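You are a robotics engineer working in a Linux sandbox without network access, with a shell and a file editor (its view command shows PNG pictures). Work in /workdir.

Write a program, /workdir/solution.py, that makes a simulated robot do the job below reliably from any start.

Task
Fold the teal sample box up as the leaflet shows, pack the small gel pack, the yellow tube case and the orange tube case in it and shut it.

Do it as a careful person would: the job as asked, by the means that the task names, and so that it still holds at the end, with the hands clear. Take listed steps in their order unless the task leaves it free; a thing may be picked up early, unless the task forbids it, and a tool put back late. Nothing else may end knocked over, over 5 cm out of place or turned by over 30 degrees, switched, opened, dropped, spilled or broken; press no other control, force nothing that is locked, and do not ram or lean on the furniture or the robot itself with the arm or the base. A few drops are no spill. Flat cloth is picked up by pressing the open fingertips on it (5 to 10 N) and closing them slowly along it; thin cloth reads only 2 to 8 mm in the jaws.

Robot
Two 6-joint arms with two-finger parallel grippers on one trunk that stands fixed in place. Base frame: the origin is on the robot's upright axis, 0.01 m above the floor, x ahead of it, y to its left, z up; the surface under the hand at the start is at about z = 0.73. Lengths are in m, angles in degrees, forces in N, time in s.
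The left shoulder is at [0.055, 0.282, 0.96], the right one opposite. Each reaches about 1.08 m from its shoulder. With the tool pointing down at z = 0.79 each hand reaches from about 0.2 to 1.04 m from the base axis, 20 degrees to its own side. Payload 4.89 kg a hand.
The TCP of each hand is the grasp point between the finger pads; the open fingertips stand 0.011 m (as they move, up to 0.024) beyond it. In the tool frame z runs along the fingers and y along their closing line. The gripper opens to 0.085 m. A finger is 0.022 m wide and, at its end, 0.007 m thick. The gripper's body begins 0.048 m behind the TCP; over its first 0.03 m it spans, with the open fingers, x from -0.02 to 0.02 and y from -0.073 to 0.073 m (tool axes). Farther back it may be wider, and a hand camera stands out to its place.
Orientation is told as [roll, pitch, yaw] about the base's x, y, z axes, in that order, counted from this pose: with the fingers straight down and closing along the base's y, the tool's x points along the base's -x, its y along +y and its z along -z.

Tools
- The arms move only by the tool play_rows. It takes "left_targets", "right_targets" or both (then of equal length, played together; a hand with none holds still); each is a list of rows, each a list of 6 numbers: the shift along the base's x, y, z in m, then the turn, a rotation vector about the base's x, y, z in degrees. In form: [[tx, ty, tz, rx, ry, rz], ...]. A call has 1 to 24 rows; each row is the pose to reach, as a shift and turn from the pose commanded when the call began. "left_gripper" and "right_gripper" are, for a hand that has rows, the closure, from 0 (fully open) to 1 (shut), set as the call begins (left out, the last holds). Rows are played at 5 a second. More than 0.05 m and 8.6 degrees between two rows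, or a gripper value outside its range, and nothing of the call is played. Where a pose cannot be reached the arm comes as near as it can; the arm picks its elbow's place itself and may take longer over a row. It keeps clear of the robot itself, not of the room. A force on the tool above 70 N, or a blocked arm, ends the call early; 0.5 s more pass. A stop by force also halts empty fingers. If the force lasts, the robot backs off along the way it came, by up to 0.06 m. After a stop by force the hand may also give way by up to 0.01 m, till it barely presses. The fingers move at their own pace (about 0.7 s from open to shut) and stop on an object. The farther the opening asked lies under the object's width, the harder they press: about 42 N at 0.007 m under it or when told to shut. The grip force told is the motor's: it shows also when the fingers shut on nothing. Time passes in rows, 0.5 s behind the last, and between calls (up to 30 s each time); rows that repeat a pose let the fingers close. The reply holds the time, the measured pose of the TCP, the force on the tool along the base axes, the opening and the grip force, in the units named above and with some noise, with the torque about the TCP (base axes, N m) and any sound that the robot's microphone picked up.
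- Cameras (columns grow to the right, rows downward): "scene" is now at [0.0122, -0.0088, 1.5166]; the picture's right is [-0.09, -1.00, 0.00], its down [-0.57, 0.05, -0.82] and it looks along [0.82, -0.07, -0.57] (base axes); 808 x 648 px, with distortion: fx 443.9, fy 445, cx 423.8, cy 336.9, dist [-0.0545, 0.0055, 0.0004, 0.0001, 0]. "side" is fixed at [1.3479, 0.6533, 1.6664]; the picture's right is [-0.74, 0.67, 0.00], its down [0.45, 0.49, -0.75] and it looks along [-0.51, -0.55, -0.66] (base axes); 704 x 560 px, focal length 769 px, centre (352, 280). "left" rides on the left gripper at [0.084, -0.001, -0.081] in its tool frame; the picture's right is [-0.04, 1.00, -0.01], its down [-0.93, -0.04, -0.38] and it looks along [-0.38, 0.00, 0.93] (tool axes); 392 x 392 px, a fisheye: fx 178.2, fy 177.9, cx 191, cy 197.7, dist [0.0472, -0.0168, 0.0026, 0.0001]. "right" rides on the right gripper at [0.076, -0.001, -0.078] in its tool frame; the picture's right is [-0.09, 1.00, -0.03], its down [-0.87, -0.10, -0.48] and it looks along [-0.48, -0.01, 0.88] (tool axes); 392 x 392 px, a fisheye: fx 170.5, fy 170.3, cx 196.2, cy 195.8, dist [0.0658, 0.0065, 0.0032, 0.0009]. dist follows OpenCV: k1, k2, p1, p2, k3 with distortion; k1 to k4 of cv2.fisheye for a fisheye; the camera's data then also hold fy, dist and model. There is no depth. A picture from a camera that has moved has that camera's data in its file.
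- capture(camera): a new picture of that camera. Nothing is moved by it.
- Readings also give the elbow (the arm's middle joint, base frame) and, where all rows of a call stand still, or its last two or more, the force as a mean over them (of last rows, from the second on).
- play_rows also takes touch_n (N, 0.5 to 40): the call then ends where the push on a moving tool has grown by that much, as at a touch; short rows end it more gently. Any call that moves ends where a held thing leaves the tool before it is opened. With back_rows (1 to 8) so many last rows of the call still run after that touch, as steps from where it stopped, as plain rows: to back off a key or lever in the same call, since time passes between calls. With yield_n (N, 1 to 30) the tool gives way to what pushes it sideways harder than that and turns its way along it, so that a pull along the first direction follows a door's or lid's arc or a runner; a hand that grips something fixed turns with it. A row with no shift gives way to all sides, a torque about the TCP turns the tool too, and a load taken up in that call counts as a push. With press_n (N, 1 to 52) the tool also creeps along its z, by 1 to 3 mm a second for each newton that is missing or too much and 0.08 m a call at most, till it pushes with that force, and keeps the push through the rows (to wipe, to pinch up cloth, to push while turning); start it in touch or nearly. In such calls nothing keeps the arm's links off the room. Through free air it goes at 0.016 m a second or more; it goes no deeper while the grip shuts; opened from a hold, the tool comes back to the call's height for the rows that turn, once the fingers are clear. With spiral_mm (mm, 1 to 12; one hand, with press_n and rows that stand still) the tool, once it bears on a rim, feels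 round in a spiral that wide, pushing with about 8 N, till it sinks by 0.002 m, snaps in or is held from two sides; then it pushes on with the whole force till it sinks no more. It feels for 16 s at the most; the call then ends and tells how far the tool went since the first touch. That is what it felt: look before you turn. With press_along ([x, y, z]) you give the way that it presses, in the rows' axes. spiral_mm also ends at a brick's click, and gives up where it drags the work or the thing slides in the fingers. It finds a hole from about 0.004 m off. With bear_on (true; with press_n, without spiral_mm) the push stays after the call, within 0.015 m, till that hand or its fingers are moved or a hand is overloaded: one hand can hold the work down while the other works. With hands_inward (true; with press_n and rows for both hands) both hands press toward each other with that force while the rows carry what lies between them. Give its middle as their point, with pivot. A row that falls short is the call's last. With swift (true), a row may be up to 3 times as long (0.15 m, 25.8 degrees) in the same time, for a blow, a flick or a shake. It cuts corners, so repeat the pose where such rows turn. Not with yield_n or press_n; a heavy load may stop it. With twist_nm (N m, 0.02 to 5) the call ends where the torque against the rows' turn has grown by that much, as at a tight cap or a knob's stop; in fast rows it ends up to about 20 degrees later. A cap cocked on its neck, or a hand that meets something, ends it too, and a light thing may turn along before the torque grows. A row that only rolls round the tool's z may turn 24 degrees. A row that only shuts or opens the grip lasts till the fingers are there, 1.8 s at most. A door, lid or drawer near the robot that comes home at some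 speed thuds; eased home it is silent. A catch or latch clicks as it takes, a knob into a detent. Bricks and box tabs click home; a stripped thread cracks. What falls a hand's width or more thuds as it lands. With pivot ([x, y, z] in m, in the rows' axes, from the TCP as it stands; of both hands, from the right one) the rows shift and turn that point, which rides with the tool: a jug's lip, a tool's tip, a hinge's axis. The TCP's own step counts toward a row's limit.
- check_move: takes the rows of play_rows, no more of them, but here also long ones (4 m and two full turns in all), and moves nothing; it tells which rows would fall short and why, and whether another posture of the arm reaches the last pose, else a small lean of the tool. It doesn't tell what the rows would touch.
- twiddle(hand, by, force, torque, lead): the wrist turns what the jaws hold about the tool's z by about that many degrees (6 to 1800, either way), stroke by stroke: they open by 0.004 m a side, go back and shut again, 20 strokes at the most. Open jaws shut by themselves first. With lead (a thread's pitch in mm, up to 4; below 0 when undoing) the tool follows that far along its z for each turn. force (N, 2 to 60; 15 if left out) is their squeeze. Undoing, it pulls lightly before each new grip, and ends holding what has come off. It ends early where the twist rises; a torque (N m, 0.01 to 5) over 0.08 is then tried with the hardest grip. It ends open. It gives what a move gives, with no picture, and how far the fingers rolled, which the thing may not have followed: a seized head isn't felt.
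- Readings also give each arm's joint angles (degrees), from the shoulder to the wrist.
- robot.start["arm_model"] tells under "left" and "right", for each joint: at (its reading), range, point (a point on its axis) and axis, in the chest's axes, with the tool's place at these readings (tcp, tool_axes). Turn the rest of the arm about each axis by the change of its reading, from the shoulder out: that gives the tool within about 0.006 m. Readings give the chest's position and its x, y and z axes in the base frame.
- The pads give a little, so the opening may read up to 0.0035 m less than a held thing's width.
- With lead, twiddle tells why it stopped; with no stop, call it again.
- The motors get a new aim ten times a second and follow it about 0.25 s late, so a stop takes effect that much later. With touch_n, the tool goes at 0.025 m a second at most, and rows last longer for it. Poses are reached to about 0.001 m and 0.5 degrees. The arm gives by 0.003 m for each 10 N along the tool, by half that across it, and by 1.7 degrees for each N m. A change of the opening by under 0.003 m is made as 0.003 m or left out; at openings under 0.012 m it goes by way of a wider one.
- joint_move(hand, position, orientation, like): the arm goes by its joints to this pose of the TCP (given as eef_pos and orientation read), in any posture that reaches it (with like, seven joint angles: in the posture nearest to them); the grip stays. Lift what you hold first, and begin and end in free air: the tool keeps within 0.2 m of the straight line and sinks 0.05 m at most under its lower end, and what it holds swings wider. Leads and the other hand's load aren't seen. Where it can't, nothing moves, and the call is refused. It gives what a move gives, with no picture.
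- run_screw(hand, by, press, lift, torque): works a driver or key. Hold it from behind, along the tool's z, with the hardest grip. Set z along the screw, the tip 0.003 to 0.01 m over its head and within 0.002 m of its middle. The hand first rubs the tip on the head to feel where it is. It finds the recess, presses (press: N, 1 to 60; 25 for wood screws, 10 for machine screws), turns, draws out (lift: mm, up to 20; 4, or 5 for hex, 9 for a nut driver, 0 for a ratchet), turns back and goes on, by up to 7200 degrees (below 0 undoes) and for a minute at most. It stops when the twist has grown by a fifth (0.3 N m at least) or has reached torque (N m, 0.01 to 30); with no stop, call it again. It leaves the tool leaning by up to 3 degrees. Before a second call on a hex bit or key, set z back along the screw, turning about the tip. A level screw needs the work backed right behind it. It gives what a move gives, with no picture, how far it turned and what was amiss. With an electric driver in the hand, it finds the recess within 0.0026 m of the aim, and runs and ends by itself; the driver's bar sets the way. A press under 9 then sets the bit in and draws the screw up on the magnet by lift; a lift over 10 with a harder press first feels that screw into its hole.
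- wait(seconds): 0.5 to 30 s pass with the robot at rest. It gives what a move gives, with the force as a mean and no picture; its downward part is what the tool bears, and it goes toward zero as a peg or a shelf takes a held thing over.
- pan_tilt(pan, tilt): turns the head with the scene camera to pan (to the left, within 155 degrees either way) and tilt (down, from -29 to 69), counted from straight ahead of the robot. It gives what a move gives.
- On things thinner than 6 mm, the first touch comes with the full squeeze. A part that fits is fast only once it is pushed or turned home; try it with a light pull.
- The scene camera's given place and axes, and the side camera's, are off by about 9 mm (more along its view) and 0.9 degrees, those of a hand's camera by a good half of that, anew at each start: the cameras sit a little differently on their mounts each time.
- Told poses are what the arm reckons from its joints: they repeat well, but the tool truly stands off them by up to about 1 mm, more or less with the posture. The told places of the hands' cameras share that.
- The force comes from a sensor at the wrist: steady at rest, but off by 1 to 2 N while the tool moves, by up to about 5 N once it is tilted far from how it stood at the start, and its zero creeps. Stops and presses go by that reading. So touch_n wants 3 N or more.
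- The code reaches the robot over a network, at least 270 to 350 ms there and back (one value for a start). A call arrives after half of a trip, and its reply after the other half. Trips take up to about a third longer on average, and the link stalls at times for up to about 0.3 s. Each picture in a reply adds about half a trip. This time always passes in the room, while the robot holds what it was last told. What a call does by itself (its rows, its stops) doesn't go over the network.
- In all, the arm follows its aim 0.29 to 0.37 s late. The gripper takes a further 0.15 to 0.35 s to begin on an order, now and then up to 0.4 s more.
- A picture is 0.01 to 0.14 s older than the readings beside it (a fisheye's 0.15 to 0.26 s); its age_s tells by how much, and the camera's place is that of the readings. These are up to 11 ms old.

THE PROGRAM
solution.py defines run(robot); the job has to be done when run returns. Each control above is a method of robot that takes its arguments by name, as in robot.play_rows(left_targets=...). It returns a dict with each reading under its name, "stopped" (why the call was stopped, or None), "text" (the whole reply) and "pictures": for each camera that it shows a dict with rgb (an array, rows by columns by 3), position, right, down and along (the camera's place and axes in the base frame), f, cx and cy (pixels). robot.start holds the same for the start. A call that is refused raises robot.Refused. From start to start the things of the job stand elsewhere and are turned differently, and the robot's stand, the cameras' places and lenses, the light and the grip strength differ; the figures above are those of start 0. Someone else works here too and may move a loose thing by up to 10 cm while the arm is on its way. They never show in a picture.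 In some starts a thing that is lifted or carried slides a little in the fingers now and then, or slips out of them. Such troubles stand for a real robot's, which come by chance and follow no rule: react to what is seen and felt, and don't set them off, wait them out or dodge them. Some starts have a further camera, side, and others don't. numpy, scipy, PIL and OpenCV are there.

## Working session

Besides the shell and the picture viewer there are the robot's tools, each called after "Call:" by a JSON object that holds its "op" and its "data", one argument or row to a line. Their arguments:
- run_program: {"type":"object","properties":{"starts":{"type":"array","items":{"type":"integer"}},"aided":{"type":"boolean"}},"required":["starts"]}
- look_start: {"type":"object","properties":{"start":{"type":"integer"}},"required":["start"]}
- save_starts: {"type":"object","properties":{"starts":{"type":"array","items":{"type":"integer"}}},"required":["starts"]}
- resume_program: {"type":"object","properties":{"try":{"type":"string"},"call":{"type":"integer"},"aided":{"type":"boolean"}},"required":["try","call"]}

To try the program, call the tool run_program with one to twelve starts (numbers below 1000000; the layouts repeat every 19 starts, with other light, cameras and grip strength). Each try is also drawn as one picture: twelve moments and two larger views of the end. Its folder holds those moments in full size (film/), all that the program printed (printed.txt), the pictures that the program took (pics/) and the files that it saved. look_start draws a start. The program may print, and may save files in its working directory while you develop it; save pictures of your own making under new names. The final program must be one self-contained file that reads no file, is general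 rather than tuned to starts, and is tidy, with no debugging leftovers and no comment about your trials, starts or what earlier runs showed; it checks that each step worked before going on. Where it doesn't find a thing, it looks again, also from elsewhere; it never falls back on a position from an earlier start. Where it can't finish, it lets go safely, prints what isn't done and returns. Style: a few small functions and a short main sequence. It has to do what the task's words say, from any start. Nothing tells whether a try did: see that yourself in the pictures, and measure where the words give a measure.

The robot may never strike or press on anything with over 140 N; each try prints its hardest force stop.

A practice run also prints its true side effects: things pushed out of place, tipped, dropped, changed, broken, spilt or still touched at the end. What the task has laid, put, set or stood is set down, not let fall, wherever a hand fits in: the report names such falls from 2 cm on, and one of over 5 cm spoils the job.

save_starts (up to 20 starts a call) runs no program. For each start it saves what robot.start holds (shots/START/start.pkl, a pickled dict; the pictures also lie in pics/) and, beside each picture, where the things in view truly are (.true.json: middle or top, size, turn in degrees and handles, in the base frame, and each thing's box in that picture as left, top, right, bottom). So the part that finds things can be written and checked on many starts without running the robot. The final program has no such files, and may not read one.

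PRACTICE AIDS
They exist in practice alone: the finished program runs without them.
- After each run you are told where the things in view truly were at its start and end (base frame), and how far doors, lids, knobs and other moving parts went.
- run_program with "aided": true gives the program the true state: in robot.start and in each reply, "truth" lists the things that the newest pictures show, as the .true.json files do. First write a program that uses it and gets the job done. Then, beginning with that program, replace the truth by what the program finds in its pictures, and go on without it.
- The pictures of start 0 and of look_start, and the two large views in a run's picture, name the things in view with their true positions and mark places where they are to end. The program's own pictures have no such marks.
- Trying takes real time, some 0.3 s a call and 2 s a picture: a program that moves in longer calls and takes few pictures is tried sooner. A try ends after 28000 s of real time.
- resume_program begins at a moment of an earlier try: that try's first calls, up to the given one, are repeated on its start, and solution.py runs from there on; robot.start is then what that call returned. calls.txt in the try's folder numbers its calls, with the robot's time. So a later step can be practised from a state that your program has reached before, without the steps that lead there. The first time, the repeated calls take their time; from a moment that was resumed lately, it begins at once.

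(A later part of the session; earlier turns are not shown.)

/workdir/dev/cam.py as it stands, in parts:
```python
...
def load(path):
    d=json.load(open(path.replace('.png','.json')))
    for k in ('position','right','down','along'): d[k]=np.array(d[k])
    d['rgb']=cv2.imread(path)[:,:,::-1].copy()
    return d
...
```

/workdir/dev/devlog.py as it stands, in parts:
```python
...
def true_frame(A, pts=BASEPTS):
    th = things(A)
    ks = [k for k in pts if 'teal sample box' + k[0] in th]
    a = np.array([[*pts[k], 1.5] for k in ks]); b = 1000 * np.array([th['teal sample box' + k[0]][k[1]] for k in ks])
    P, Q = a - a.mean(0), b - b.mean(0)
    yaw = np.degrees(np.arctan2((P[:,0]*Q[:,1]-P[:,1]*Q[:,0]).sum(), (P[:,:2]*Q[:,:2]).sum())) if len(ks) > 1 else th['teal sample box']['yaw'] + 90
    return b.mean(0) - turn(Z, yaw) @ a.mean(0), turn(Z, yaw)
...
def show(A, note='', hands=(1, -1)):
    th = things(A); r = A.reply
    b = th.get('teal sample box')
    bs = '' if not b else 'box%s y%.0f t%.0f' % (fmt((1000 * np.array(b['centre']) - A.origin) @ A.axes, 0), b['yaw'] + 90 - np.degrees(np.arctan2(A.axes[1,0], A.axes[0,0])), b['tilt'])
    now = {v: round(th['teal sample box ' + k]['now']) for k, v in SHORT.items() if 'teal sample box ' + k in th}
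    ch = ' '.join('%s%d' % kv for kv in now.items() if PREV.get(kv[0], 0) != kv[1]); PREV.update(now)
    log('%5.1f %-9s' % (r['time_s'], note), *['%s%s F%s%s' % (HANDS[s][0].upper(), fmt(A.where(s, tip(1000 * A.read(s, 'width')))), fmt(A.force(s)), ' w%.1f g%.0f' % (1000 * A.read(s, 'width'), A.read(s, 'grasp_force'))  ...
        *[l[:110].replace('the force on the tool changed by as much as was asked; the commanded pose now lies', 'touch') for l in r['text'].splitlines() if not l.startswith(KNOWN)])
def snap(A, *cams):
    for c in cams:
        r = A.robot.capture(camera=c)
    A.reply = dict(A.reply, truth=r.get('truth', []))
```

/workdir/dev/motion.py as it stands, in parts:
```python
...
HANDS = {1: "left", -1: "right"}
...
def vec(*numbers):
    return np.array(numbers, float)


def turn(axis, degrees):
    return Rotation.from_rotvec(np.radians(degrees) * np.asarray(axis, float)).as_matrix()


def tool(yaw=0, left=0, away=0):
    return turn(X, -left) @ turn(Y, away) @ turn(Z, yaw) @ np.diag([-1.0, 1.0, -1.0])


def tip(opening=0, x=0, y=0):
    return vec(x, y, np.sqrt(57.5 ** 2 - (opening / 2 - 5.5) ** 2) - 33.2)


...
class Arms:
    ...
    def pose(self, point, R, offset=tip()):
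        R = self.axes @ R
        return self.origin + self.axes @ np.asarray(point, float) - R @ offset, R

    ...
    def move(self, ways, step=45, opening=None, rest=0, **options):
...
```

```bash
cd /workdir; echo ------; cat dev/motion.py; echo ------; cat dev/devlog.py; echo ------; cat dev/steps.py; ls runs
```

```text
------
import numpy as np
import cv2
from scipy.spatial.transform import Rotation

HANDS = {1: "left", -1: "right"}
X, Y, Z = np.eye(3)


def vec(*numbers):
    return np.array(numbers, float)


def turn(axis, degrees):
    return Rotation.from_rotvec(np.radians(degrees) * np.asarray(axis, float)).as_matrix()


def tool(yaw=0, left=0, away=0):
    return turn(X, -left) @ turn(Y, away) @ turn(Z, yaw) @ np.diag([-1.0, 1.0, -1.0])


def tip(opening=0, x=0, y=0):
    return vec(x, y, np.sqrt(57.5 ** 2 - (opening / 2 - 5.5) ** 2) - 33.2)


class Trouble(Exception):
    pass


class Arms:
    def __init__(self, robot):
        self.robot, self.reply = robot, robot.start
        self.aim = {s: self.measured(s) for s in HANDS}
        self.origin, self.axes = np.zeros(3), np.eye(3)

    def read(self, s, what):
        return np.array(self.reply[f"{HANDS[s]}_{what}"], float)

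    def measured(self, s):
        angles = self.read(s, "orientation")
        return 1000 * self.read(s, "eef_pos"), Rotation.from_euler("xyz", angles, degrees=True).as_matrix() @ tool()

    def pose(self, point, R, offset=tip()):
        R = self.axes @ R
        return self.origin + self.axes @ np.asarray(point, float) - R @ offset, R

    def where(self, s, offset=tip()):
        p, R = self.measured(s)
        return (p + R @ offset - self.origin) @ self.axes

    def force(self, s):
        return self.read(s, "ft_force") @ self.axes

    def rows(self, s, poses, step):
        out, (p0, R0) = [], self.aim[s]
        for pose in poses:
            p, R = pose[:2]
            spin = Rotation.from_matrix(R @ R0.T).as_rotvec(degrees=True)
            n = int(max(np.linalg.norm(p - p0) / (pose[2] if len(pose) > 2 else step), np.linalg.norm(spin) / 8.4)) + 1
            out += [(p0 + (p - p0) * k / n, turn(spin, k / n) @ R0) for k in range(1, n + 1)]
            p0, R0 = p, R
        return out

    def move(self, ways, step=45, opening=None, rest=0, **options):
        ways = {s: self.rows(s, poses, step) for s, poses in ways.items()}
        count = max(map(len, ways.values())) + rest
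        ways = {s: way + way[-1:] * (count - len(way)) for s, way in ways.items()}
        for first in range(0, count, 24):
            call = dict(options)
            for s, way in ways.items():
                p0, R0 = self.aim[s]
                call[HANDS[s] + "_targets"] = [
                    np.r_[(p - p0) / 1000, Rotation.from_matrix(R @ R0.T).as_rotvec(degrees=True)].tolist()
                    for p, R in way[first:first + 24]]
                if opening is not None and first == 0:
                    call[HANDS[s] + "_gripper"] = float(1 - opening / 85)
            self.reply = self.robot.play_rows(**call)
            short = "out of reach" in self.reply["text"]
            for s, way in ways.items():
                astray = short or self.reply["stopped"] or "press_n" in options
                self.aim[s] = self.measured(s) if astray else way[first:first + 24][-1]
            if short:
                raise Trouble(" ".join(l for l in self.reply["text"].splitlines() if "reach" in l))
            if self.reply["stopped"]:
                return True
        return False
------


LOG = open('log.txt', 'w')
def log(*a):
    print(*a, file=LOG, flush=True)
SHORT = {'left side':'LS','right side':'RS','left front ear':'LFE','right front ear':'RFE','left back ear':'LBE','right back ear':'RBE','front wall':'FW','wall top':'WT','inner wall':'IW','back wall':'BW','lid':'LID','left lid wing':'LW','right lid wing':'RW','lid flap':'FL'}
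BASEPTS = {('', 'centre'):(0,0),(' left side','pivot'):(0,91.5),(' right side','pivot'):(0,-91.5),(' front wall','pivot'):(-61.5,0),(' back wall','pivot'):(61.5,0)}
LIDPTS = {(' lid','centre'):(163.4,0),(' lid','pivot'):(106.5,0),(' lid flap','pivot'):(220,0),(' left lid wing','pivot'):(163.4,87),(' right lid wing','pivot'):(163.4,-87)}
KNOWN = ('time_s','left_','right_','chest','head pan','left joints','right joints')
def things(A):
    return {t['name']: t for t in A.reply.get('truth', [])}
def true_frame(A, pts=BASEPTS):
    th = things(A)
    ks = [k for k in pts if 'teal sample box' + k[0] in th]
    a = np.array([[*pts[k], 1.5] for k in ks]); b = 1000 * np.array([th['teal sample box' + k[0]][k[1]] for k in ks])
    P, Q = a - a.mean(0), b - b.mean(0)
    yaw = np.degrees(np.arctan2((P[:,0]*Q[:,1]-P[:,1]*Q[:,0]).sum(), (P[:,:2]*Q[:,:2]).sum())) if len(ks) > 1 else th['teal sample box']['yaw'] + 90
    return b.mean(0) - turn(Z, yaw) @ a.mean(0), turn(Z, yaw)
def fmt(v, d=1):
    return '(' + ' '.join('%.*f' % (d, x) for x in v) + ')'
PREV = {}
def show(A, note='', hands=(1, -1)):
    th = things(A); r = A.reply
    b = th.get('teal sample box')
    bs = '' if not b else 'box%s y%.0f t%.0f' % (fmt((1000 * np.array(b['centre']) - A.origin) @ A.axes, 0), b['yaw'] + 90 - np.degrees(np.arctan2(A.axes[1,0], A.axes[0,0])), b['tilt'])
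    now = {v: round(th['teal sample box ' + k]['now']) for k, v in SHORT.items() if 'teal sample box ' + k in th}
    ch = ' '.join('%s%d' % kv for kv in now.items() if PREV.get(kv[0], 0) != kv[1]); PREV.update(now)
    log('%5.1f %-9s' % (r['time_s'], note), *['%s%s F%s%s' % (HANDS[s][0].upper(), fmt(A.where(s, tip(1000 * A.read(s, 'width')))), fmt(A.force(s)), ' w%.1f g%.0f' % (1000 * A.read(s, 'width'), A.read(s, 'grasp_force')) if A.read(s, 'width') > 0.0005 else '') for s in hands], bs, ch,
        *[l[:110].replace('the force on the tool changed by as much as was asked; the commanded pose now lies', 'touch') for l in r['text'].splitlines() if not l.startswith(KNOWN)])
def snap(A, *cams):
    for c in cams:
        r = A.robot.capture(camera=c)
    A.reply = dict(A.reply, truth=r.get('truth', []))
------


def stance(s, lean=0, away=0):
    return tool(-90 * s, lean * s, away)

def hold_pose(A, s, u, v, z):
    return A.pose((u, v, z), stance(s, 18), tip(x=11))

def press(A, s, newtons):
    A.move({s: [A.aim[s]]}, rest=3, press_n=newtons, press_along=[0, 0, -1], bear_on=True)

def hold(A, s, u, v, newtons=30):
    A.move({s: [hold_pose(A, s, u, v, 60), (*hold_pose(A, s, u, v, 12), 25), (*hold_pose(A, s, u, v, 3 - newtons * 0.3), 6)]})
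    show(A, 'hold')

def rise(A, s, z):
    p, R = A.aim[s]
    return vec(p[0], p[1], A.origin[2] + z + 24), R, 25

def drag(A, origin, axes):
    A.move({s: [hold_pose(A, s, 20, 70 * s, 40), (*hold_pose(A, s, 20, 70 * s, 8), 20), (*hold_pose(A, s, 20, 70 * s, 1), 4)] for s in HANDS}, opening=0)
    show(A, 'press')
    A.origin, A.axes = origin, axes
    A.move({s: [hold_pose(A, s, 20, 70 * s, 1)] for s in HANDS}, step=12)
    show(A, 'dragged')
    A.move({s: [rise(A, s, 30)] for s in HANDS})

def fold_side(A, s):
    R, corner = stance(s), tip(x=-11)
    at = lambda a, r: A.pose((0, s * (91.5 + r * np.cos(np.radians(a))), 0.3 + r * np.sin(np.radians(a))), R, corner)
    A.move({s: [A.pose((0, s * 142, 60), R, corner), (*A.pose((0, s * 142, 8), R, corner), 25), (*at(0, 50), 5), (*at(0, 40), 4)]})
    show(A, 'edge', [s])
    A.move({s: [at(a, 40 + a / 90 * 1.5) for a in range(9, 91, 9)]})
    show(A, '90', [s])
    A.move({s: [A.pose((0, s * v, z), R, corner) for v, z in ((80, 45), (68, 42), (54, 34.5))]}, step=8, rest=8)
    show(A, 'over', [s])
    A.move({s: [A.pose((0, s * v, z), R, corner) for v, z in ((68, 45), (85, 60))]}, step=15)
    show(A, 'free', [s])

def fold_ear(A, s, e, end=170):
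    R = stance(s)
    def at(a, z=22):
        c, n = np.cos(np.radians(a)), np.sin(np.radians(a))
        off = 1.5 + 11 * abs(c) + 7.5 * abs(n)
        return A.pose((e * (58 + 32 * c + off * n), s * (96 - 32 * n + off * c), z), R)
    A.move({s: [at(-25, 65), (*at(-25), 25)] + [at(a) for a in (0, 20, 40, 65, 90)]})
    show(A, 'ear90', [s])
    A.move({s: [at(a) for a in (110, 130, 150, end)]}, rest=3)
    show(A, 'earover', [s])
    A.move({s: [at(140, 30), at(130, 65)]}, step=25)
    show(A, 'free', [s])
002_start0
003_start0
004_start3
005_start3
006_start3
007_start3
008_start3
009_start3
010_start3
011_start0
```

View /workdir/start0/pics/000_scene.png

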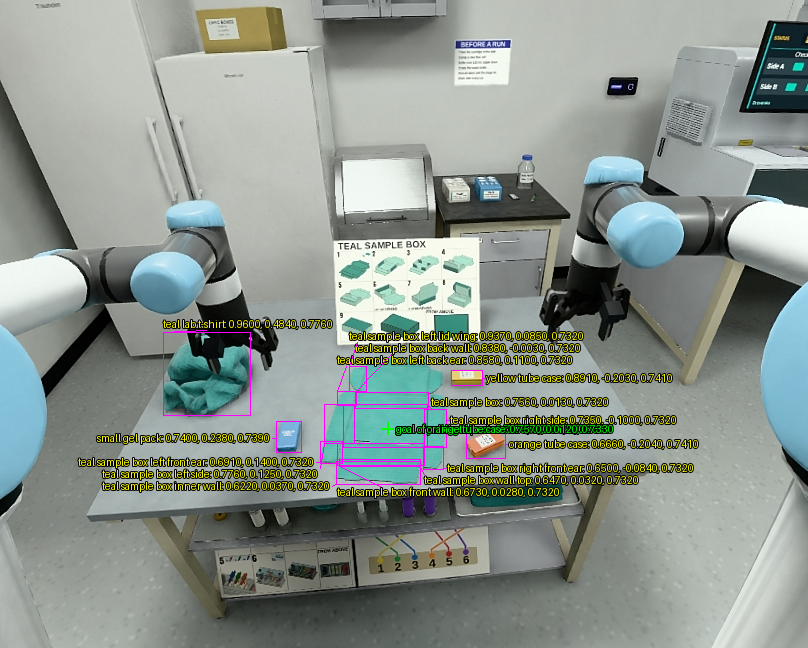

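```bash
cd /workdir; cat runs/011_start0/log.txt; echo; cat runs/009_start3/log.txt 2>/dev/null | head -50; ls tmp | head -50; sed -n '/^def run/,$p' solution.py
```

```text
  5.9 press     L(19.9 59.2 6.4) F(-0.3 -1.2 3.2) R(20.2 -58.9 5.7) F(-0.8 0.1 4.2) box(0 0 1) y1 t0 
  8.7 dragged   L(20.9 59.7 6.4) F(3.2 -0.9 5.2) R(19.9 -60.0 5.7) F(0.4 -0.5 3.7) box(24 -2 1) y-8 t0 
 10.2           L(20.1 59.8 31.0) F(0.2 -0.2 -0.3) R(19.4 -59.4 30.6) F(-0.7 1.2 -0.3) box(24 -2 1) y-8 t0 
 13.3 hold      L(0.2 24.2 6.0) F(-4.9 0.2 17.8) R(2.7 -57.7 31.1) F(-0.8 0.5 -0.4) box(0 0 2) y-0 t0 
 16.6 edge      R(-0.4 -146.1 0.5) F(0.4 -9.9 1.3) box(0 1 2) y-0 t0 
 19.6 90        R(-0.5 -102.7 42.2) F(1.1 -0.2 -0.1) box(1 2 2) y-0 t0 
 23.4 over      R(-0.5 -64.6 34.7) F(0.6 -0.6 0.0) box(1 2 2) y-0 t0 
 25.2 free      R(-0.6 -95.9 60.0) F(-0.3 0.8 -0.9) box(1 2 2) y-0 t0 
 28.1 hold      L(1.2 25.7 5.7) F(-1.3 3.0 15.4) R(-0.2 -34.1 5.4) F(-4.6 -0.4 17.0) box(1 2 2) y-0 t0 
 32.8 edge      L(0.5 147.5 0.8) F(-0.7 12.3 0.5) box(1 0 2) y-0 t0 
 35.8 90        L(0.1 102.8 42.5) F(-0.5 0.6 0.5) box(2 0 2) y-0 t0 LS4
 39.6 over      L(-0.1 64.7 34.6) F(-0.1 0.9 -0.4) box(2 0 2) y-0 t0 
 41.4 free      L(0.2 95.9 60.7) F(-1.0 -0.4 0.0) box(2 0 2) y-0 t0 
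 44.2 ear90     L(-67.1 63.9 22.4) F(-0.4 0.4 0.0) box(2 0 2) y-0 t0 
 46.7 earover   L(-28.8 76.4 22.4) F(-1.0 0.2 0.0) box(2 0 2) y-0 t0 
 48.4 free      L(-48.9 61.8 64.9) F(-0.3 0.5 -0.1) box(2 0 2) y-0 t0 
 51.6 ear90     L(67.5 64.2 22.6) F(-0.7 0.3 0.2) box(2 0 2) y-0 t0 
 54.0 earover   L(26.2 82.9 22.4) F(-1.1 -0.3 -0.1) box(2 0 2) y-0 t0 
 55.9 free      L(48.1 61.5 65.7) F(-0.3 0.5 0.1) box(2 0 2) y-0 t0 

 10.4          L[-0.1, -10.2, 3.6] F[-5.8, 2.5, 29.0] R[-0.5, -148.0, 1.0] F[-0.0, -0.1, 0.1] box[0, 0, 1] y5 t0  
 11.7 right    L[-0.1, -10.2, 3.6] F[-5.7, 2.6, 29.0] R[-0.1, -148.0, 0.4] F[-0.3, 0.2, -0.1] box[0, 0, 1] y5 t0  
 13.0 right    L[-0.0, -10.2, 3.5] F[-5.2, 3.2, 29.0] R[-0.0, -147.9, 0.4] F[-1.5, -10.6, 2.2] box[0, 0, 1] y5 t0  
 14.3 5 r41.0  L[0.1, -10.1, 3.5] F[-5.1, 3.3, 29.0] R[-0.2, -147.6, 3.7] F[-1.0, -10.5, -0.4] box[0, 0, 1] y5 t0 RS4 
   tang -1.1
 15.7 10 r40.6 L[0.1, -10.1, 3.5] F[-4.9, 3.4, 29.1] R[0.1, -147.0, 7.3] F[1.5, -10.4, -0.8] box[0, 0, 1] y5 t0 RS9 
   tang -2.4
 17.0 15 r40.2 L[0.2, -10.0, 3.5] F[-5.3, 4.2, 29.2] R[-0.1, -146.4, 10.0] F[0.6, -12.8, -0.6] box[0, 0, 1] y5 t0 RS12 
   tang -3.3
 18.3 20 r40.0 L[0.5, -9.5, 3.6] F[-5.0, 3.9, 28.9] R[0.2, -145.4, 13.8] F[1.0, -13.2, -0.1] box[0, 0, 1] y5 t0 RS17 
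   tang -4.0
 19.5 28 r40.0 L[0.6, -9.5, 3.6] F[-4.5, 4.4, 29.0] R[0.1, -143.1, 19.6] F[0.3, -14.3, 2.2] box[0, 0, 1] y5 t0 RS26 
   tang -4.2
 20.8 36 r40.1 L[0.6, -9.4, 3.6] F[-4.2, 4.6, 28.8] R[0.5, -139.8, 25.4] F[-0.4, -13.8, 4.3] box[0, 0, 1] y5 t0 RS34 
   tang -4.1
 22.1 44 r40.2 L[0.7, -9.2, 3.6] F[-3.8, 4.4, 28.5] R[0.5, -136.0, 30.9] F[-0.6, -11.7, 6.2] box[1, 0, 1] y5 t0 RS42 
   tang -3.3
 23.4 52 r40.1 L[0.8, -9.2, 3.6] F[-3.5, 4.5, 28.6] R[0.5, -131.5, 35.0] F[-3.0, -11.7, 8.2] box[1, 0, 1] y5 t0 RS50 
   tang -3.8
 24.7 60 r40.2 L[0.8, -9.2, 3.6] F[-3.9, 4.8, 28.3] R[0.5, -125.6, 39.5] F[-1.6, -9.0, 9.1] box[1, 0, 1] y5 t0 RS60 
   tang -3.1
 26.0 68 r40.1 L[0.9, -9.1, 3.6] F[-3.4, 4.8, 28.4] R[0.6, -119.8, 42.3] F[-0.9, -7.9, 11.0] box[1, 0, 1] y5 t0 RS68 
   tang -3.1
 27.3 76 r40.1 L[0.9, -9.1, 3.6] F[-3.7, 4.8, 28.8] R[0.6, -113.9, 44.4] F[-2.5, -6.1, 10.7] box[1, 0, 1] y5 t0 RS76 
   tang -3.3
 28.6 84 r40.0 L[0.9, -9.2, 3.6] F[-3.2, 4.8, 28.6] R[0.7, -107.5, 45.7] F[-1.5, -4.3, 11.4] box[1, 1, 1] y5 t0 RS84 
   tang -3.2
 29.9 92 r39.8 L[1.0, -9.2, 3.6] F[-3.3, 4.7, 28.4] R[0.9, -101.3, 46.2] F[-1.5, -2.5, 11.9] box[1, 1, 1] y5 t0 RS92 
   tang -3.0
 31.0 right    L[1.0, -9.2, 3.6] F[-3.2, 4.8, 28.4] R[0.7, -111.1, 61.5] F[-0.3, 0.3, -0.2] box[1, 0, 1] y5 t0 RS46 
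 33.9 wait     L[1.0, -9.3, 3.6] F[-3.4, 4.5, 28.7] R[0.7, -111.2, 61.4] F[-0.3, 0.3, -0.1] box[1, 0, 1] y5 t0 RS46 
a.png
a.py
m0.png
m10.png
mont.py
def run(robot):
    A = Arms(robot)
    A.origin, A.axes = true_frame(A)
    robot.pan_tilt(pan=0, tilt=50)
    drag(A, vec(665, 25, A.origin[2]), turn(Z, 1.5))
    snap(A, 'scene')
    show(A)
    A.origin, A.axes = true_frame(A)
    hold(A, 1, 0, 35)
    fold_side(A, -1)
    hold(A, -1, 0, -45)
    A.move({1: [rise(A, 1, 40)]})
    fold_side(A, 1)
    fold_ear(A, 1, -1)
    fold_ear(A, 1, 1, 180)
    snap(A, 'scene', 'side')
```

```bash
cd /workdir; ls runs/*/pics | head -60; python3 -c "
import json
t=json.load(open('shots/0/pics/000_scene.true.json'))
for x in (t if isinstance(t,list) else t['things']): print(x)
" | head -30
```

```text
runs/002_start0/pics:
000_left.json
000_left.png
000_right.json
000_right.png
000_scene.json
000_scene.png
000_side.json
000_side.png
002_right.json
002_right.png
005_right.json
005_right.png
007_right.json
007_right.png
010_right.json
010_right.png
012_right.json
012_right.png
014_right.json
014_right.png
017_right.json
017_right.png
019_right.json
019_right.png
021_right.json
021_right.png
024_right.json
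024_right.png

runs/003_start0/pics:
000_left.json
000_left.png
000_right.json
000_right.png
000_scene.json
000_scene.png
000_side.json
000_side.png
003_right.json
003_right.png
006_right.json
006_right.png
008_right.json
008_right.png
011_right.json
011_right.png
013_right.json
013_right.png
017_right.json
017_right.png
019_right.json
019_right.png
022_right.json
022_right.png
024_right.json
024_right.png
026_right.json
026_right.png
029_right.json
{'name': 'teal sample box', 'centre': [0.756, 0.013, 0.732], 'size': [0.183, 0.123, 0.003], 'yaw': -100.0, 'tilt': 0, 'foot_top_z': [0.73, 0.733], 'box': [343, 404, 427, 447]}
{'name': 'small gel pack', 'centre': [0.74, 0.238, 0.739], 'corners': [[0.779, 0.216, 0.739], [0.78, 0.259, 0.739], [0.7, 0.26, 0.731], [0.699, 0.217, 0.731]], 'top_z': 0.748, 'box': [276, 421, 301, 452]}
{'name': 'teal sample box inside', 'top': [0.757, 0.012, 0.733], 'size': [0.156, 0.086], 'yaw': -100.0}
{'name': 'yellow tube case', 'centre': [0.891, -0.203, 0.741], 'size': [0.037, 0.08, 0.021], 'yaw': -7.0, 'tilt': 0, 'foot_top_z': [0.73, 0.751], 'box': [451, 370, 482, 385]}
{'name': 'orange tube case', 'centre': [0.666, -0.204, 0.741], 'size': [0.037, 0.08, 0.021], 'yaw': -158.0, 'tilt': 0, 'foot_top_z': [0.73, 0.751], 'box': [466, 429, 505, 458]}
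{'name': 'teal sample box left front ear', 'centre': [0.691, 0.14, 0.732], 'handles': [[0.667, 0.135, 0.732]], 'moves': 'turns', 'axis': [0.18, 0.98, 0.0], 'pivot': [0.719, 0.136, 0.732], 'now': -0.0, 'shut_open': [90.0, 0.0], 'box': [320, 441, 342, 463]}
{'name': 'teal sample box left side', 'centre': [0.776, 0.125, 0.732], 'moves': 'turns', 'axis': [0.98, -0.18, 0.0], 'pivot': [0.772, 0.103, 0.732], 'now': 0.0, 'shut_open': [90.0, 0.0], 'box': [324, 404, 354, 443]}
{'name': 'teal sample box wall top', 'centre': [0.647, 0.032, 0.732], 'moves': 'turns', 'axis': [0.18, 0.98, 0.0], 'pivot': [0.651, 0.032, 0.732], 'now': -0.0, 'shut_open': [90.0, 0.0], 'box': [339, 459, 420, 466]}
{'name': 'teal sample box inner wall', 'centre': [0.622, 0.037, 0.732], 'handles': [[0.608, 0.04, 0.732]], 'moves': 'turns', 'axis': [0.18, 0.98, 0.0], 'pivot': [0.644, 0.033, 0.732], 'now': 0.0, 'shut_open': [90.0, 0.0], 'box': [336, 461, 420, 484]}
{'name': 'teal sample box front wall', 'centre': [0.673, 0.028, 0.732], 'moves': 'turns', 'axis': [0.18, 0.98, 0.0], 'pivot': [0.695, 0.024, 0.732], 'now': -0.0, 'shut_open': [90.0, 0.0], 'box': [337, 443, 424, 465]}
{'name': 'teal sample box left back ear', 'centre': [0.858, 0.11, 0.732], 'handles': [[0.875, 0.097, 0.732]], 'moves': 'turns', 'axis': [-0.18, -0.98, 0.0], 'pivot': [0.833, 0.115, 0.732], 'now': 0.0, 'shut_open': [90.0, 0.0], 'box': [337, 391, 356, 405]}
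{'name': 'teal sample box back wall', 'centre': [0.838, -0.003, 0.732], 'moves': 'turns', 'axis': [-0.18, -0.98, 0.0], 'pivot': [0.816, 0.001, 0.732], 'now': -0.0, 'shut_open': [90.0, 0.0], 'box': [355, 392, 428, 408]}
{'name': 'teal sample box right front ear', 'centre': [0.65, -0.084, 0.732], 'handles': [[0.629, -0.076, 0.732]], 'moves': 'turns', 'axis': [0.18, 0.98, 0.0], 'pivot': [0.678, -0.09, 0.732], 'now': -0.0, 'shut_open': [90.0, 0.0], 'box': [423, 446, 443, 469]}
{'name': 'teal sample box left lid wing', 'centre': [0.937, 0.085, 0.732], 'handles': [[0.95, 0.095, 0.732]], 'moves': 'turns', 'axis': [0.98, -0.18, 0.0], 'pivot': [0.932, 0.069, 0.732], 'now': 0.0, 'shut_open': [90.0, 0.0], 'box': [349, 366, 366, 391]}
{'name': 'teal sample box right side', 'centre': [0.735, -0.1, 0.732], 'moves': 'turns', 'axis': [-0.98, 0.18, 0.0], 'pivot': [0.739, -0.077, 0.732], 'now': 0.0, 'shut_open': [90.0, 0.0], 'box': [424, 409, 446, 447]}
{'name': 'teal lab t-shirt', 'centre': [0.96, 0.484, 0.776], 'corners': [[1.062, 0.579, 0.745], [0.866, 0.566, 0.735], [0.842, 0.44, 0.739], [1.045, 0.396, 0.799]], 'top_z': 0.871, 'own_corners': [[1.002, 0.582, 0.732], [0.984, 0.551, 0.732], [0.921, 0.582, 0.761], [0.934, 0.58, 0.734]], 'lies_open': 0.12, 'neck': [0.938, 0.426, 0.809], 'box': [163, 332, 250, 415]}
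```

```bash
cd /workdir; python3 -c "
from PIL import Image
im=Image.open('shots/0/pics/000_scene.png').crop((325,230,495,355)).resize((1190,875),Image.LANCZOS); im.save('tmp/leaf.png')
"; ls runs/002_start0 runs/003_start0 runs/003_start0/pics | head -80
```

```text
runs/002_start0:
calls.txt
film
film.png
pics
printed.txt
solution.py

runs/003_start0:
calls.txt
film
film.png
pics
printed.txt
solution.py

runs/003_start0/pics:
000_left.json
000_left.png
000_right.json
000_right.png
000_scene.json
000_scene.png
000_side.json
000_side.png
003_right.json
003_right.png
006_right.json
006_right.png
008_right.json
008_right.png
011_right.json
011_right.png
013_right.json
013_right.png
017_right.json
017_right.png
019_right.json
019_right.png
022_right.json
022_right.png
024_right.json
024_right.png
026_right.json
026_right.png
029_right.json
029_right.png
```

View /workdir/tmp/leaf.png

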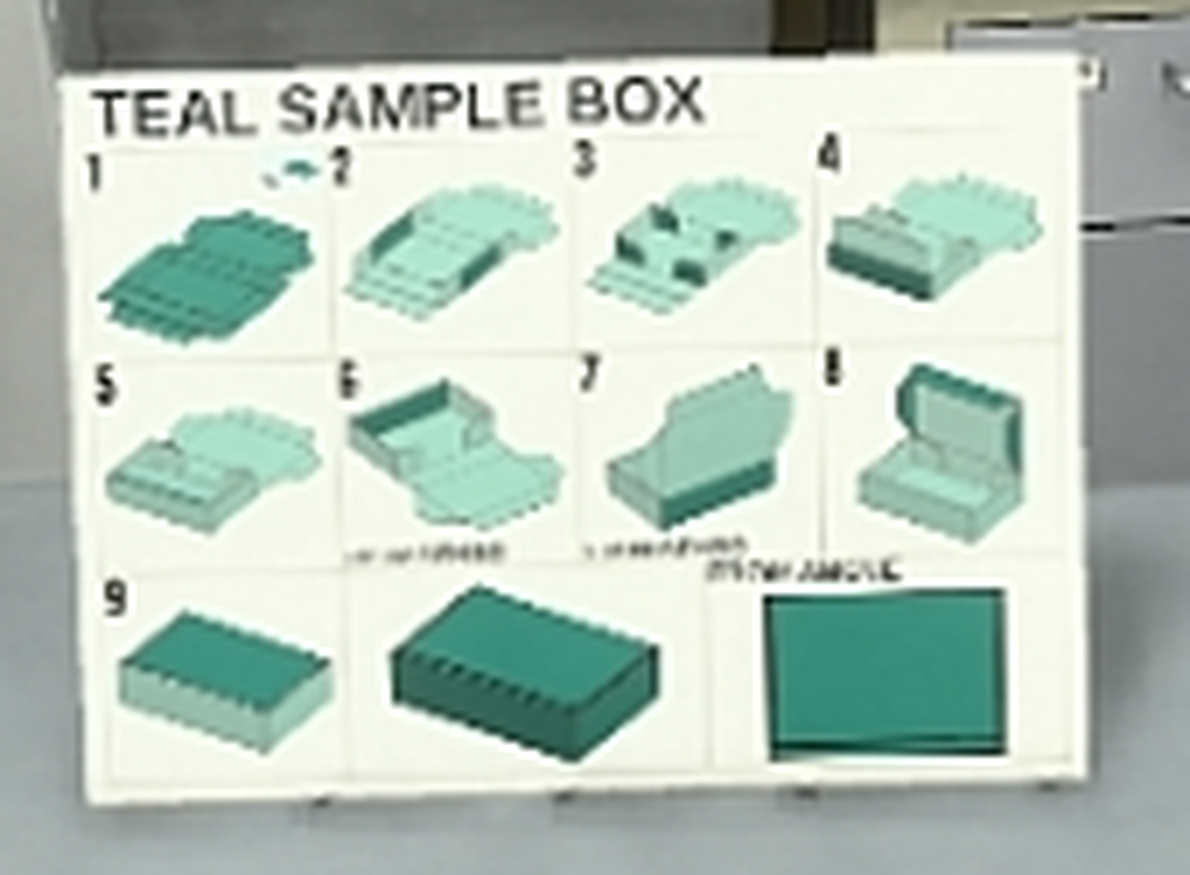

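```bash
cd /workdir; cat > dev/steps.py <<'EOF'


def stance(s, lean=0, away=0):
    return tool(-90 * s, lean * s, away)

def hold_pose(A, s, u, v, z):
    return A.pose((u, v, z), stance(s, 18), tip(x=11))

def press(A, s, newtons):
    A.move({s: [A.aim[s]]}, rest=3, press_n=newtons, press_along=[0, 0, -1], bear_on=True)

def hold(A, s, u, v, newtons=35, other=None):
    A.move({s: [hold_pose(A, s, u, v, 60), (*hold_pose(A, s, u, v, 12), 25), (*hold_pose(A, s, u, v, 1), 6)], **({-s: other} if other else {})})
    press(A, s, newtons)
    show(A, 'hold')

def rise(A, s, z):
    p, R = A.aim[s]
    return vec(p[0], p[1], A.origin[2] + z + 24), R, 25

def drag(A, origin, axes):
    A.move({s: [hold_pose(A, s, 20, 122 * s, 40), (*hold_pose(A, s, 20, 122 * s, 8), 20), (*hold_pose(A, s, 20, 122 * s, -1), 4)] for s in HANDS}, opening=0)
    show(A, 'press')
    A.origin, A.axes = origin, axes
    A.move({s: [hold_pose(A, s, 20, 122 * s, -1)] for s in HANDS}, step=12)
    show(A, 'dragged')
    A.move({s: [rise(A, s, 30)] for s in HANDS})

def cs(a):
    return np.cos(np.radians(a)), np.sin(np.radians(a))

def fold_side(A, s):
    R, corner = stance(s), tip(x=-11)
    at = lambda out, z: A.pose((0, s * (91.5 + out), z), R, corner)
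    arc = lambda a, r: at(r * cs(a)[0], 0.2 + r * cs(a)[1])
    def push(a):
        c, n = cs(a)
        return at(45 * c + 1.5 * n, 45 * n - 10) if a < 90 else at(35 * c + 1.5 * n, 1.5 + 35 * n - 1.5 * c)
    A.move({s: [at(51, 60), (*at(51, 8), 25), (*arc(0, 50), 5), (*arc(0, 39), 4)]})
    show(A, 'edge', [s])
    A.move({s: [arc(a, 39) for a in (4, 8, 13, 19, 26, 34, 42, 50, 58)]})
    show(A, '58', [s])
    A.move({s: [at(38, 30), at(50, 22), at(50, 8)]})
    show(A, 'off', [s])
    A.move({s: [push(a) for a in (25, 40, 55, 70, 90, 110, 124, 133)]}, rest=4)
    show(A, 'over', [s])
    A.move({s: [push(105), at(10, 45), at(20, 60)]})
    show(A, 'free', [s])

def fold_ear(A, s, e, end=160):
    R = stance(s)
    def at(a, z=22):
        c, n = np.cos(np.radians(a)), np.sin(np.radians(a))
        off = 1.5 + 11 * abs(c) + 7.5 * abs(n)
        return A.pose((e * (58 + 32 * c + off * n), s * (96 - 32 * n + off * c), z), R)
    A.move({s: [at(-25, 65), (*at(-25), 25)] + [at(a) for a in (0, 20, 40, 65, 90)]})
    show(A, 'ear90', [s])
    A.move({s: [at(a) for a in (110, 130, 145, end)]}, rest=3)
    show(A, 'earover', [s])
    A.move({s: [at(130, 30), at(120, 65)]}, step=25)
    show(A, 'free', [s])
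EOF
cat > dev/run.py <<'EOF'


def run(robot):
    A = Arms(robot)
    A.origin, A.axes = true_frame(A)
    robot.pan_tilt(pan=0, tilt=50)
    drag(A, vec(665, A.origin[1], A.origin[2]), turn(Z, 0))
    snap(A, 'scene')
    show(A)
    A.origin, A.axes = true_frame(A)
    hold(A, 1, 0, 10)
    fold_side(A, -1)
    A.move({1: [rise(A, 1, 40), hold_pose(A, 1, 0, 140, 60)]})
    hold(A, -1, 0, -20)
    fold_side(A, 1)
    fold_ear(A, 1, -1)
    fold_ear(A, 1, 1, 170)
    snap(A, 'scene')
    show(A)
EOF
cat > mk.sh <<'EOF'
#!/bin/bash
cd /workdir; cat dev/motion.py dev/devlog.py dev/steps.py dev/run.py > solution.py; python3 -m py_compile solution.py; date
EOF
chmod +x mk.sh; ./mk.sh
```

```text
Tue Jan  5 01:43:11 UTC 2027
```

Call:
{"op": "run_program", "data": {
  "starts": [0,3],
  "aided": true
}}

```text
start 0: the program ran to its end; ended at 64 s after 27 calls; force stops 0; side effects: sb box is still touched; picture: runs/012_start0/film.png
truly, at the start (base frame, m): teal sample box middle [0.756, 0.013, 0.732], turned -100.0 degrees; small gel pack middle [0.74, 0.238, 0.739]; teal sample box inside top [0.757, 0.012, 0.733], turned -100.0 degrees; yellow tube case middle [0.891, -0.203, 0.741], turned -7.0 degrees; orange tube case middle [0.666, -0.204, 0.741], turned -158.0 degrees; teal sample box left front ear middle [0.691, 0.14, 0.732], turned to -0.0 degrees (shut 90.0, open 0.0); teal sample box left side middle [0.776, 0.125, 0.732], turned to 0.0 degrees (shut 90.0, open 0.0); teal sample box wall top middle [0.647, 0.032, 0.732], turned to -0.0 degrees (shut 90.0, open 0.0); teal sample box inner wall middle [0.622, 0.037, 0.732], turned to 0.0 degrees (shut 90.0, open 0.0); teal sample box front wall middle [0.673, 0.028, 0.732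], turned to -0.0 degrees (shut 90.0, open 0.0); teal sample box left back ear middle [0.858, 0.11, 0.732], turned to 0.0 degrees (shut 90.0, open 0.0); teal sample box back wall middle [0.838, -0.003, 0.732], turned to -0.0 degrees (shut 90.0, open 0.0); teal sample box right front ear middle [0.65, -0.084, 0.732], turned to -0.0 degrees (shut 90.0, open 0.0); teal sample box left lid wing middle [0.937, 0.085, 0.732], turned to 0.0 degrees (shut 90.0, open 0.0); teal sample box right side middle [0.735, -0.1, 0.732], turned to 0.0 degrees (shut 90.0, open 0.0); teal lab t-shirt middle [0.96, 0.484, 0.776], its own corners (two of the hem, then the upper outer ends) [[1.002, 0.582, 0.732], [0.984, 0.551, 0.732], [0.921, 0.582, 0.761], [0.934, 0.58, 0.734]], the middle of its top edge [0.938, 0.426, 0.809], 12% lying open
truly, at the end (base frame, m): teal sample box middle [0.688, 0.005, 0.732], turned -93.0 degrees; small gel pack middle [0.74, 0.238, 0.739]; teal sample box inside top [0.69, 0.005, 0.733], turned -93.0 degrees; yellow tube case middle [0.891, -0.203, 0.741], turned -7.0 degrees; orange tube case middle [0.666, -0.204, 0.741], turned -158.0 degrees; teal sample box front wall middle [0.604, 0.009, 0.732], turned to 0.1 degrees (shut 90.0, open 0.0); teal sample box back wall middle [0.772, 0.001, 0.732], turned to 0.0 degrees (shut 90.0, open 0.0); teal sample box left back ear middle [0.777, 0.115, 0.732], turned to 0.1 degrees (shut 90.0, open 0.0); teal sample box left side middle [0.694, 0.119, 0.732], turned to 0.8 degrees (shut 90.0, open 0.0); teal sample box right side middle [0.683, -0.109, 0.732], turned to 0.1 degrees (shut 90.0, open 0.0); teal sample box wall top middle [0.578, 0.011, 0.732], turned to -0.0 degrees (shut 90.0, open 0.0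); teal sample box right back ear middle [0.766, -0.113, 0.732], turned to 0.1 degrees (shut 90.0, open 0.0); teal sample box right front ear middle [0.596, -0.104, 0.732], turned to 0.1 degrees (shut 90.0, open 0.0); teal sample box left lid wing middle [0.859, 0.101, 0.732], turned to 0.0 degrees (shut 90.0, open 0.0); teal sample box inner wall middle [0.553, 0.012, 0.732], turned to 0.0 degrees (shut 90.0, open 0.0); teal sample box lid middle [0.851, -0.003, 0.732], turned to -0.0 degrees (shut 90.0, open 0.0)
truly, parts that move: teal sample box left front ear turns from 90 (shut) to 0 (open) degrees: -0 at the start, -0 to -0 on the way, 0 at the end; teal sample box left side turns from 90 (shut) to 0 (open) degrees: 0 at the start, 0 to 0.8 on the way, 0.8 at the end; teal sample box wall top turns from 90 (shut) to 0 (open) degrees: -0 at the start, -0 to -0 on the way, -0 at the end; teal sample box inner wall turns from 90 (shut) to 0 (open) degrees: 0 at the start, 0 to 0 on the way, 0 at the end; teal sample box front wall turns from 90 (shut) to 0 (open) degrees: -0 at the start, -0 to 0.1 on the way, 0.1 at the end; teal sample box left back ear turns from 90 (shut) to 0 (open) degrees: 0 at the start, 0 to 0.1 on the way, 0.1 at the end; teal sample box back wall turns from 90 (shut) to 0 (open) degrees: -0 at the start, -0 to -0 on the way, 0 at the end; teal sample box right front ear turns from 90 (shut) to 0 (open) degrees: -0 at the start, -0 to 0.1 on the way, 0.1 at the end

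start 3: the program ran to its end; ended at 60 s after 27 calls; force stops 0; side effects: sb box is still touched; picture: runs/012_start3/film.png
truly, at the start (base frame, m): teal sample box middle [0.61, 0.046, 0.735], turned -85.0 degrees; small gel pack middle [0.611, 0.216, 0.743]; teal sample box inside top [0.612, 0.046, 0.737], turned -85.0 degrees; yellow tube case middle [0.584, -0.238, 0.743], turned 179.0 degrees; orange tube case middle [0.695, -0.205, 0.743], turned -179.0 degrees; teal sample box left front ear middle [0.514, 0.152, 0.735], turned to -0.0 degrees (shut 90.0, open 0.0); teal sample box left side middle [0.6, 0.159, 0.735], turned to 0.0 degrees (shut 90.0, open 0.0); teal sample box left back ear middle [0.684, 0.166, 0.735], turned to 0.0 degrees (shut 90.0, open 0.0); teal sample box front wall middle [0.526, 0.039, 0.735], turned to -0.0 degrees (shut 90.0, open 0.0); teal sample box wall top middle [0.5, 0.036, 0.735], turned to -0.0 degrees (shut 90.0, open 0.0); teal sample box inner wall middle [0.475, 0.034, 0.735], turned to 0.0 degrees (shut 90.0, open 0.0); teal sample box back wall middle [0.694, 0.053, 0.735], turned to -0.0 degrees (shut 90.0, open 0.0); teal sample box left lid wing middle [0.766, 0.163, 0.735], turned to 0.0 degrees (shut 90.0, open 0.0); teal sample box right front ear middle [0.533, -0.075, 0.735], turned to -0.0 degrees (shut 90.0, open 0.0); teal sample box right back ear middle [0.703, -0.061, 0.735], turned to 0.0 degrees (shut 90.0, open 0.0); teal sample box lid middle [0.773, 0.059, 0.735], turned to -0.0 degrees (shut 90.0, open 0.0)
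truly, at the end (base frame, m): teal sample box middle [0.651, 0.005, 0.735], turned -82.0 degrees; small gel pack middle [0.608, 0.219, 0.743]; teal sample box inside top [0.652, 0.005, 0.737], turned -82.0 degrees; yellow tube case middle [0.584, -0.238, 0.743], turned 179.0 degrees; orange tube case middle [0.695, -0.205, 0.743], turned -179.0 degrees; teal sample box left back ear middle [0.72, 0.093, 0.757], turned to 29.5 degrees (shut 90.0, open 0.0); teal sample box left side middle [0.638, 0.094, 0.758], turned to 94.3 degrees (shut 90.0, open 0.0); teal sample box back wall middle [0.734, 0.017, 0.735], turned to 0.0 degrees (shut 90.0, open 0.0); teal sample box left front ear middle [0.587, 0.058, 0.756], turned to 94.1 degrees (shut 90.0, open 0.0); teal sample box front wall middle [0.567, -0.007, 0.735], turned to 0.1 degrees (shut 90.0, open 0.0); teal sample box left lid wing middle [0.801, 0.131, 0.735], turned to 0.0 degrees (shut 90.0, open 0.0); teal sample box right side middle [0.665, -0.094, 0.756], turned to 67.5 degrees (shut 90.0, open 0.0); teal sample box wall top middle [0.542, -0.01, 0.735], turned to -0.0 degrees (shut 90.0, open 0.0); teal sample box right back ear middle [0.748, -0.082, 0.756], turned to 0.1 degrees (shut 90.0, open 0.0); teal sample box lid middle [0.812, 0.028, 0.735], turned to 0.0 degrees (shut 90.0, open 0.0); teal sample box inner wall middle [0.517, -0.014, 0.735], turned to -0.0 degrees (shut 90.0, open 0.0)
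truly, parts that move: teal sample box left front ear turns from 90 (shut) to 0 (open) degrees: -0 at the start, -0 to 172 on the way, 94.1 at the end; teal sample box left side turns from 90 (shut) to 0 (open) degrees: 0 at the start, 0 to 94.3 on the way, 94.3 at the end; teal sample box left back ear turns from 90 (shut) to 0 (open) degrees: 0 at the start, 0 to 34.2 on the way, 29.5 at the end; teal sample box front wall turns from 90 (shut) to 0 (open) degrees: -0 at the start, -0 to 0.1 on the way, 0.1 at the end; teal sample box wall top turns from 90 (shut) to 0 (open) degrees: -0 at the start, -0 to -0 on the way, -0 at the end; teal sample box inner wall turns from 90 (shut) to 0 (open) degrees: 0 at the start, 0 to 0 on the way, -0 at the end; teal sample box back wall turns from 90 (shut) to 0 (open) degrees: -0 at the start, -0 to -0 on the way, 0 at the end; teal sample box left lid wing turns from 90 (shut) to 0 (open) degrees: 0 at the start, 0 to 0 on the way, 0 at the end
```

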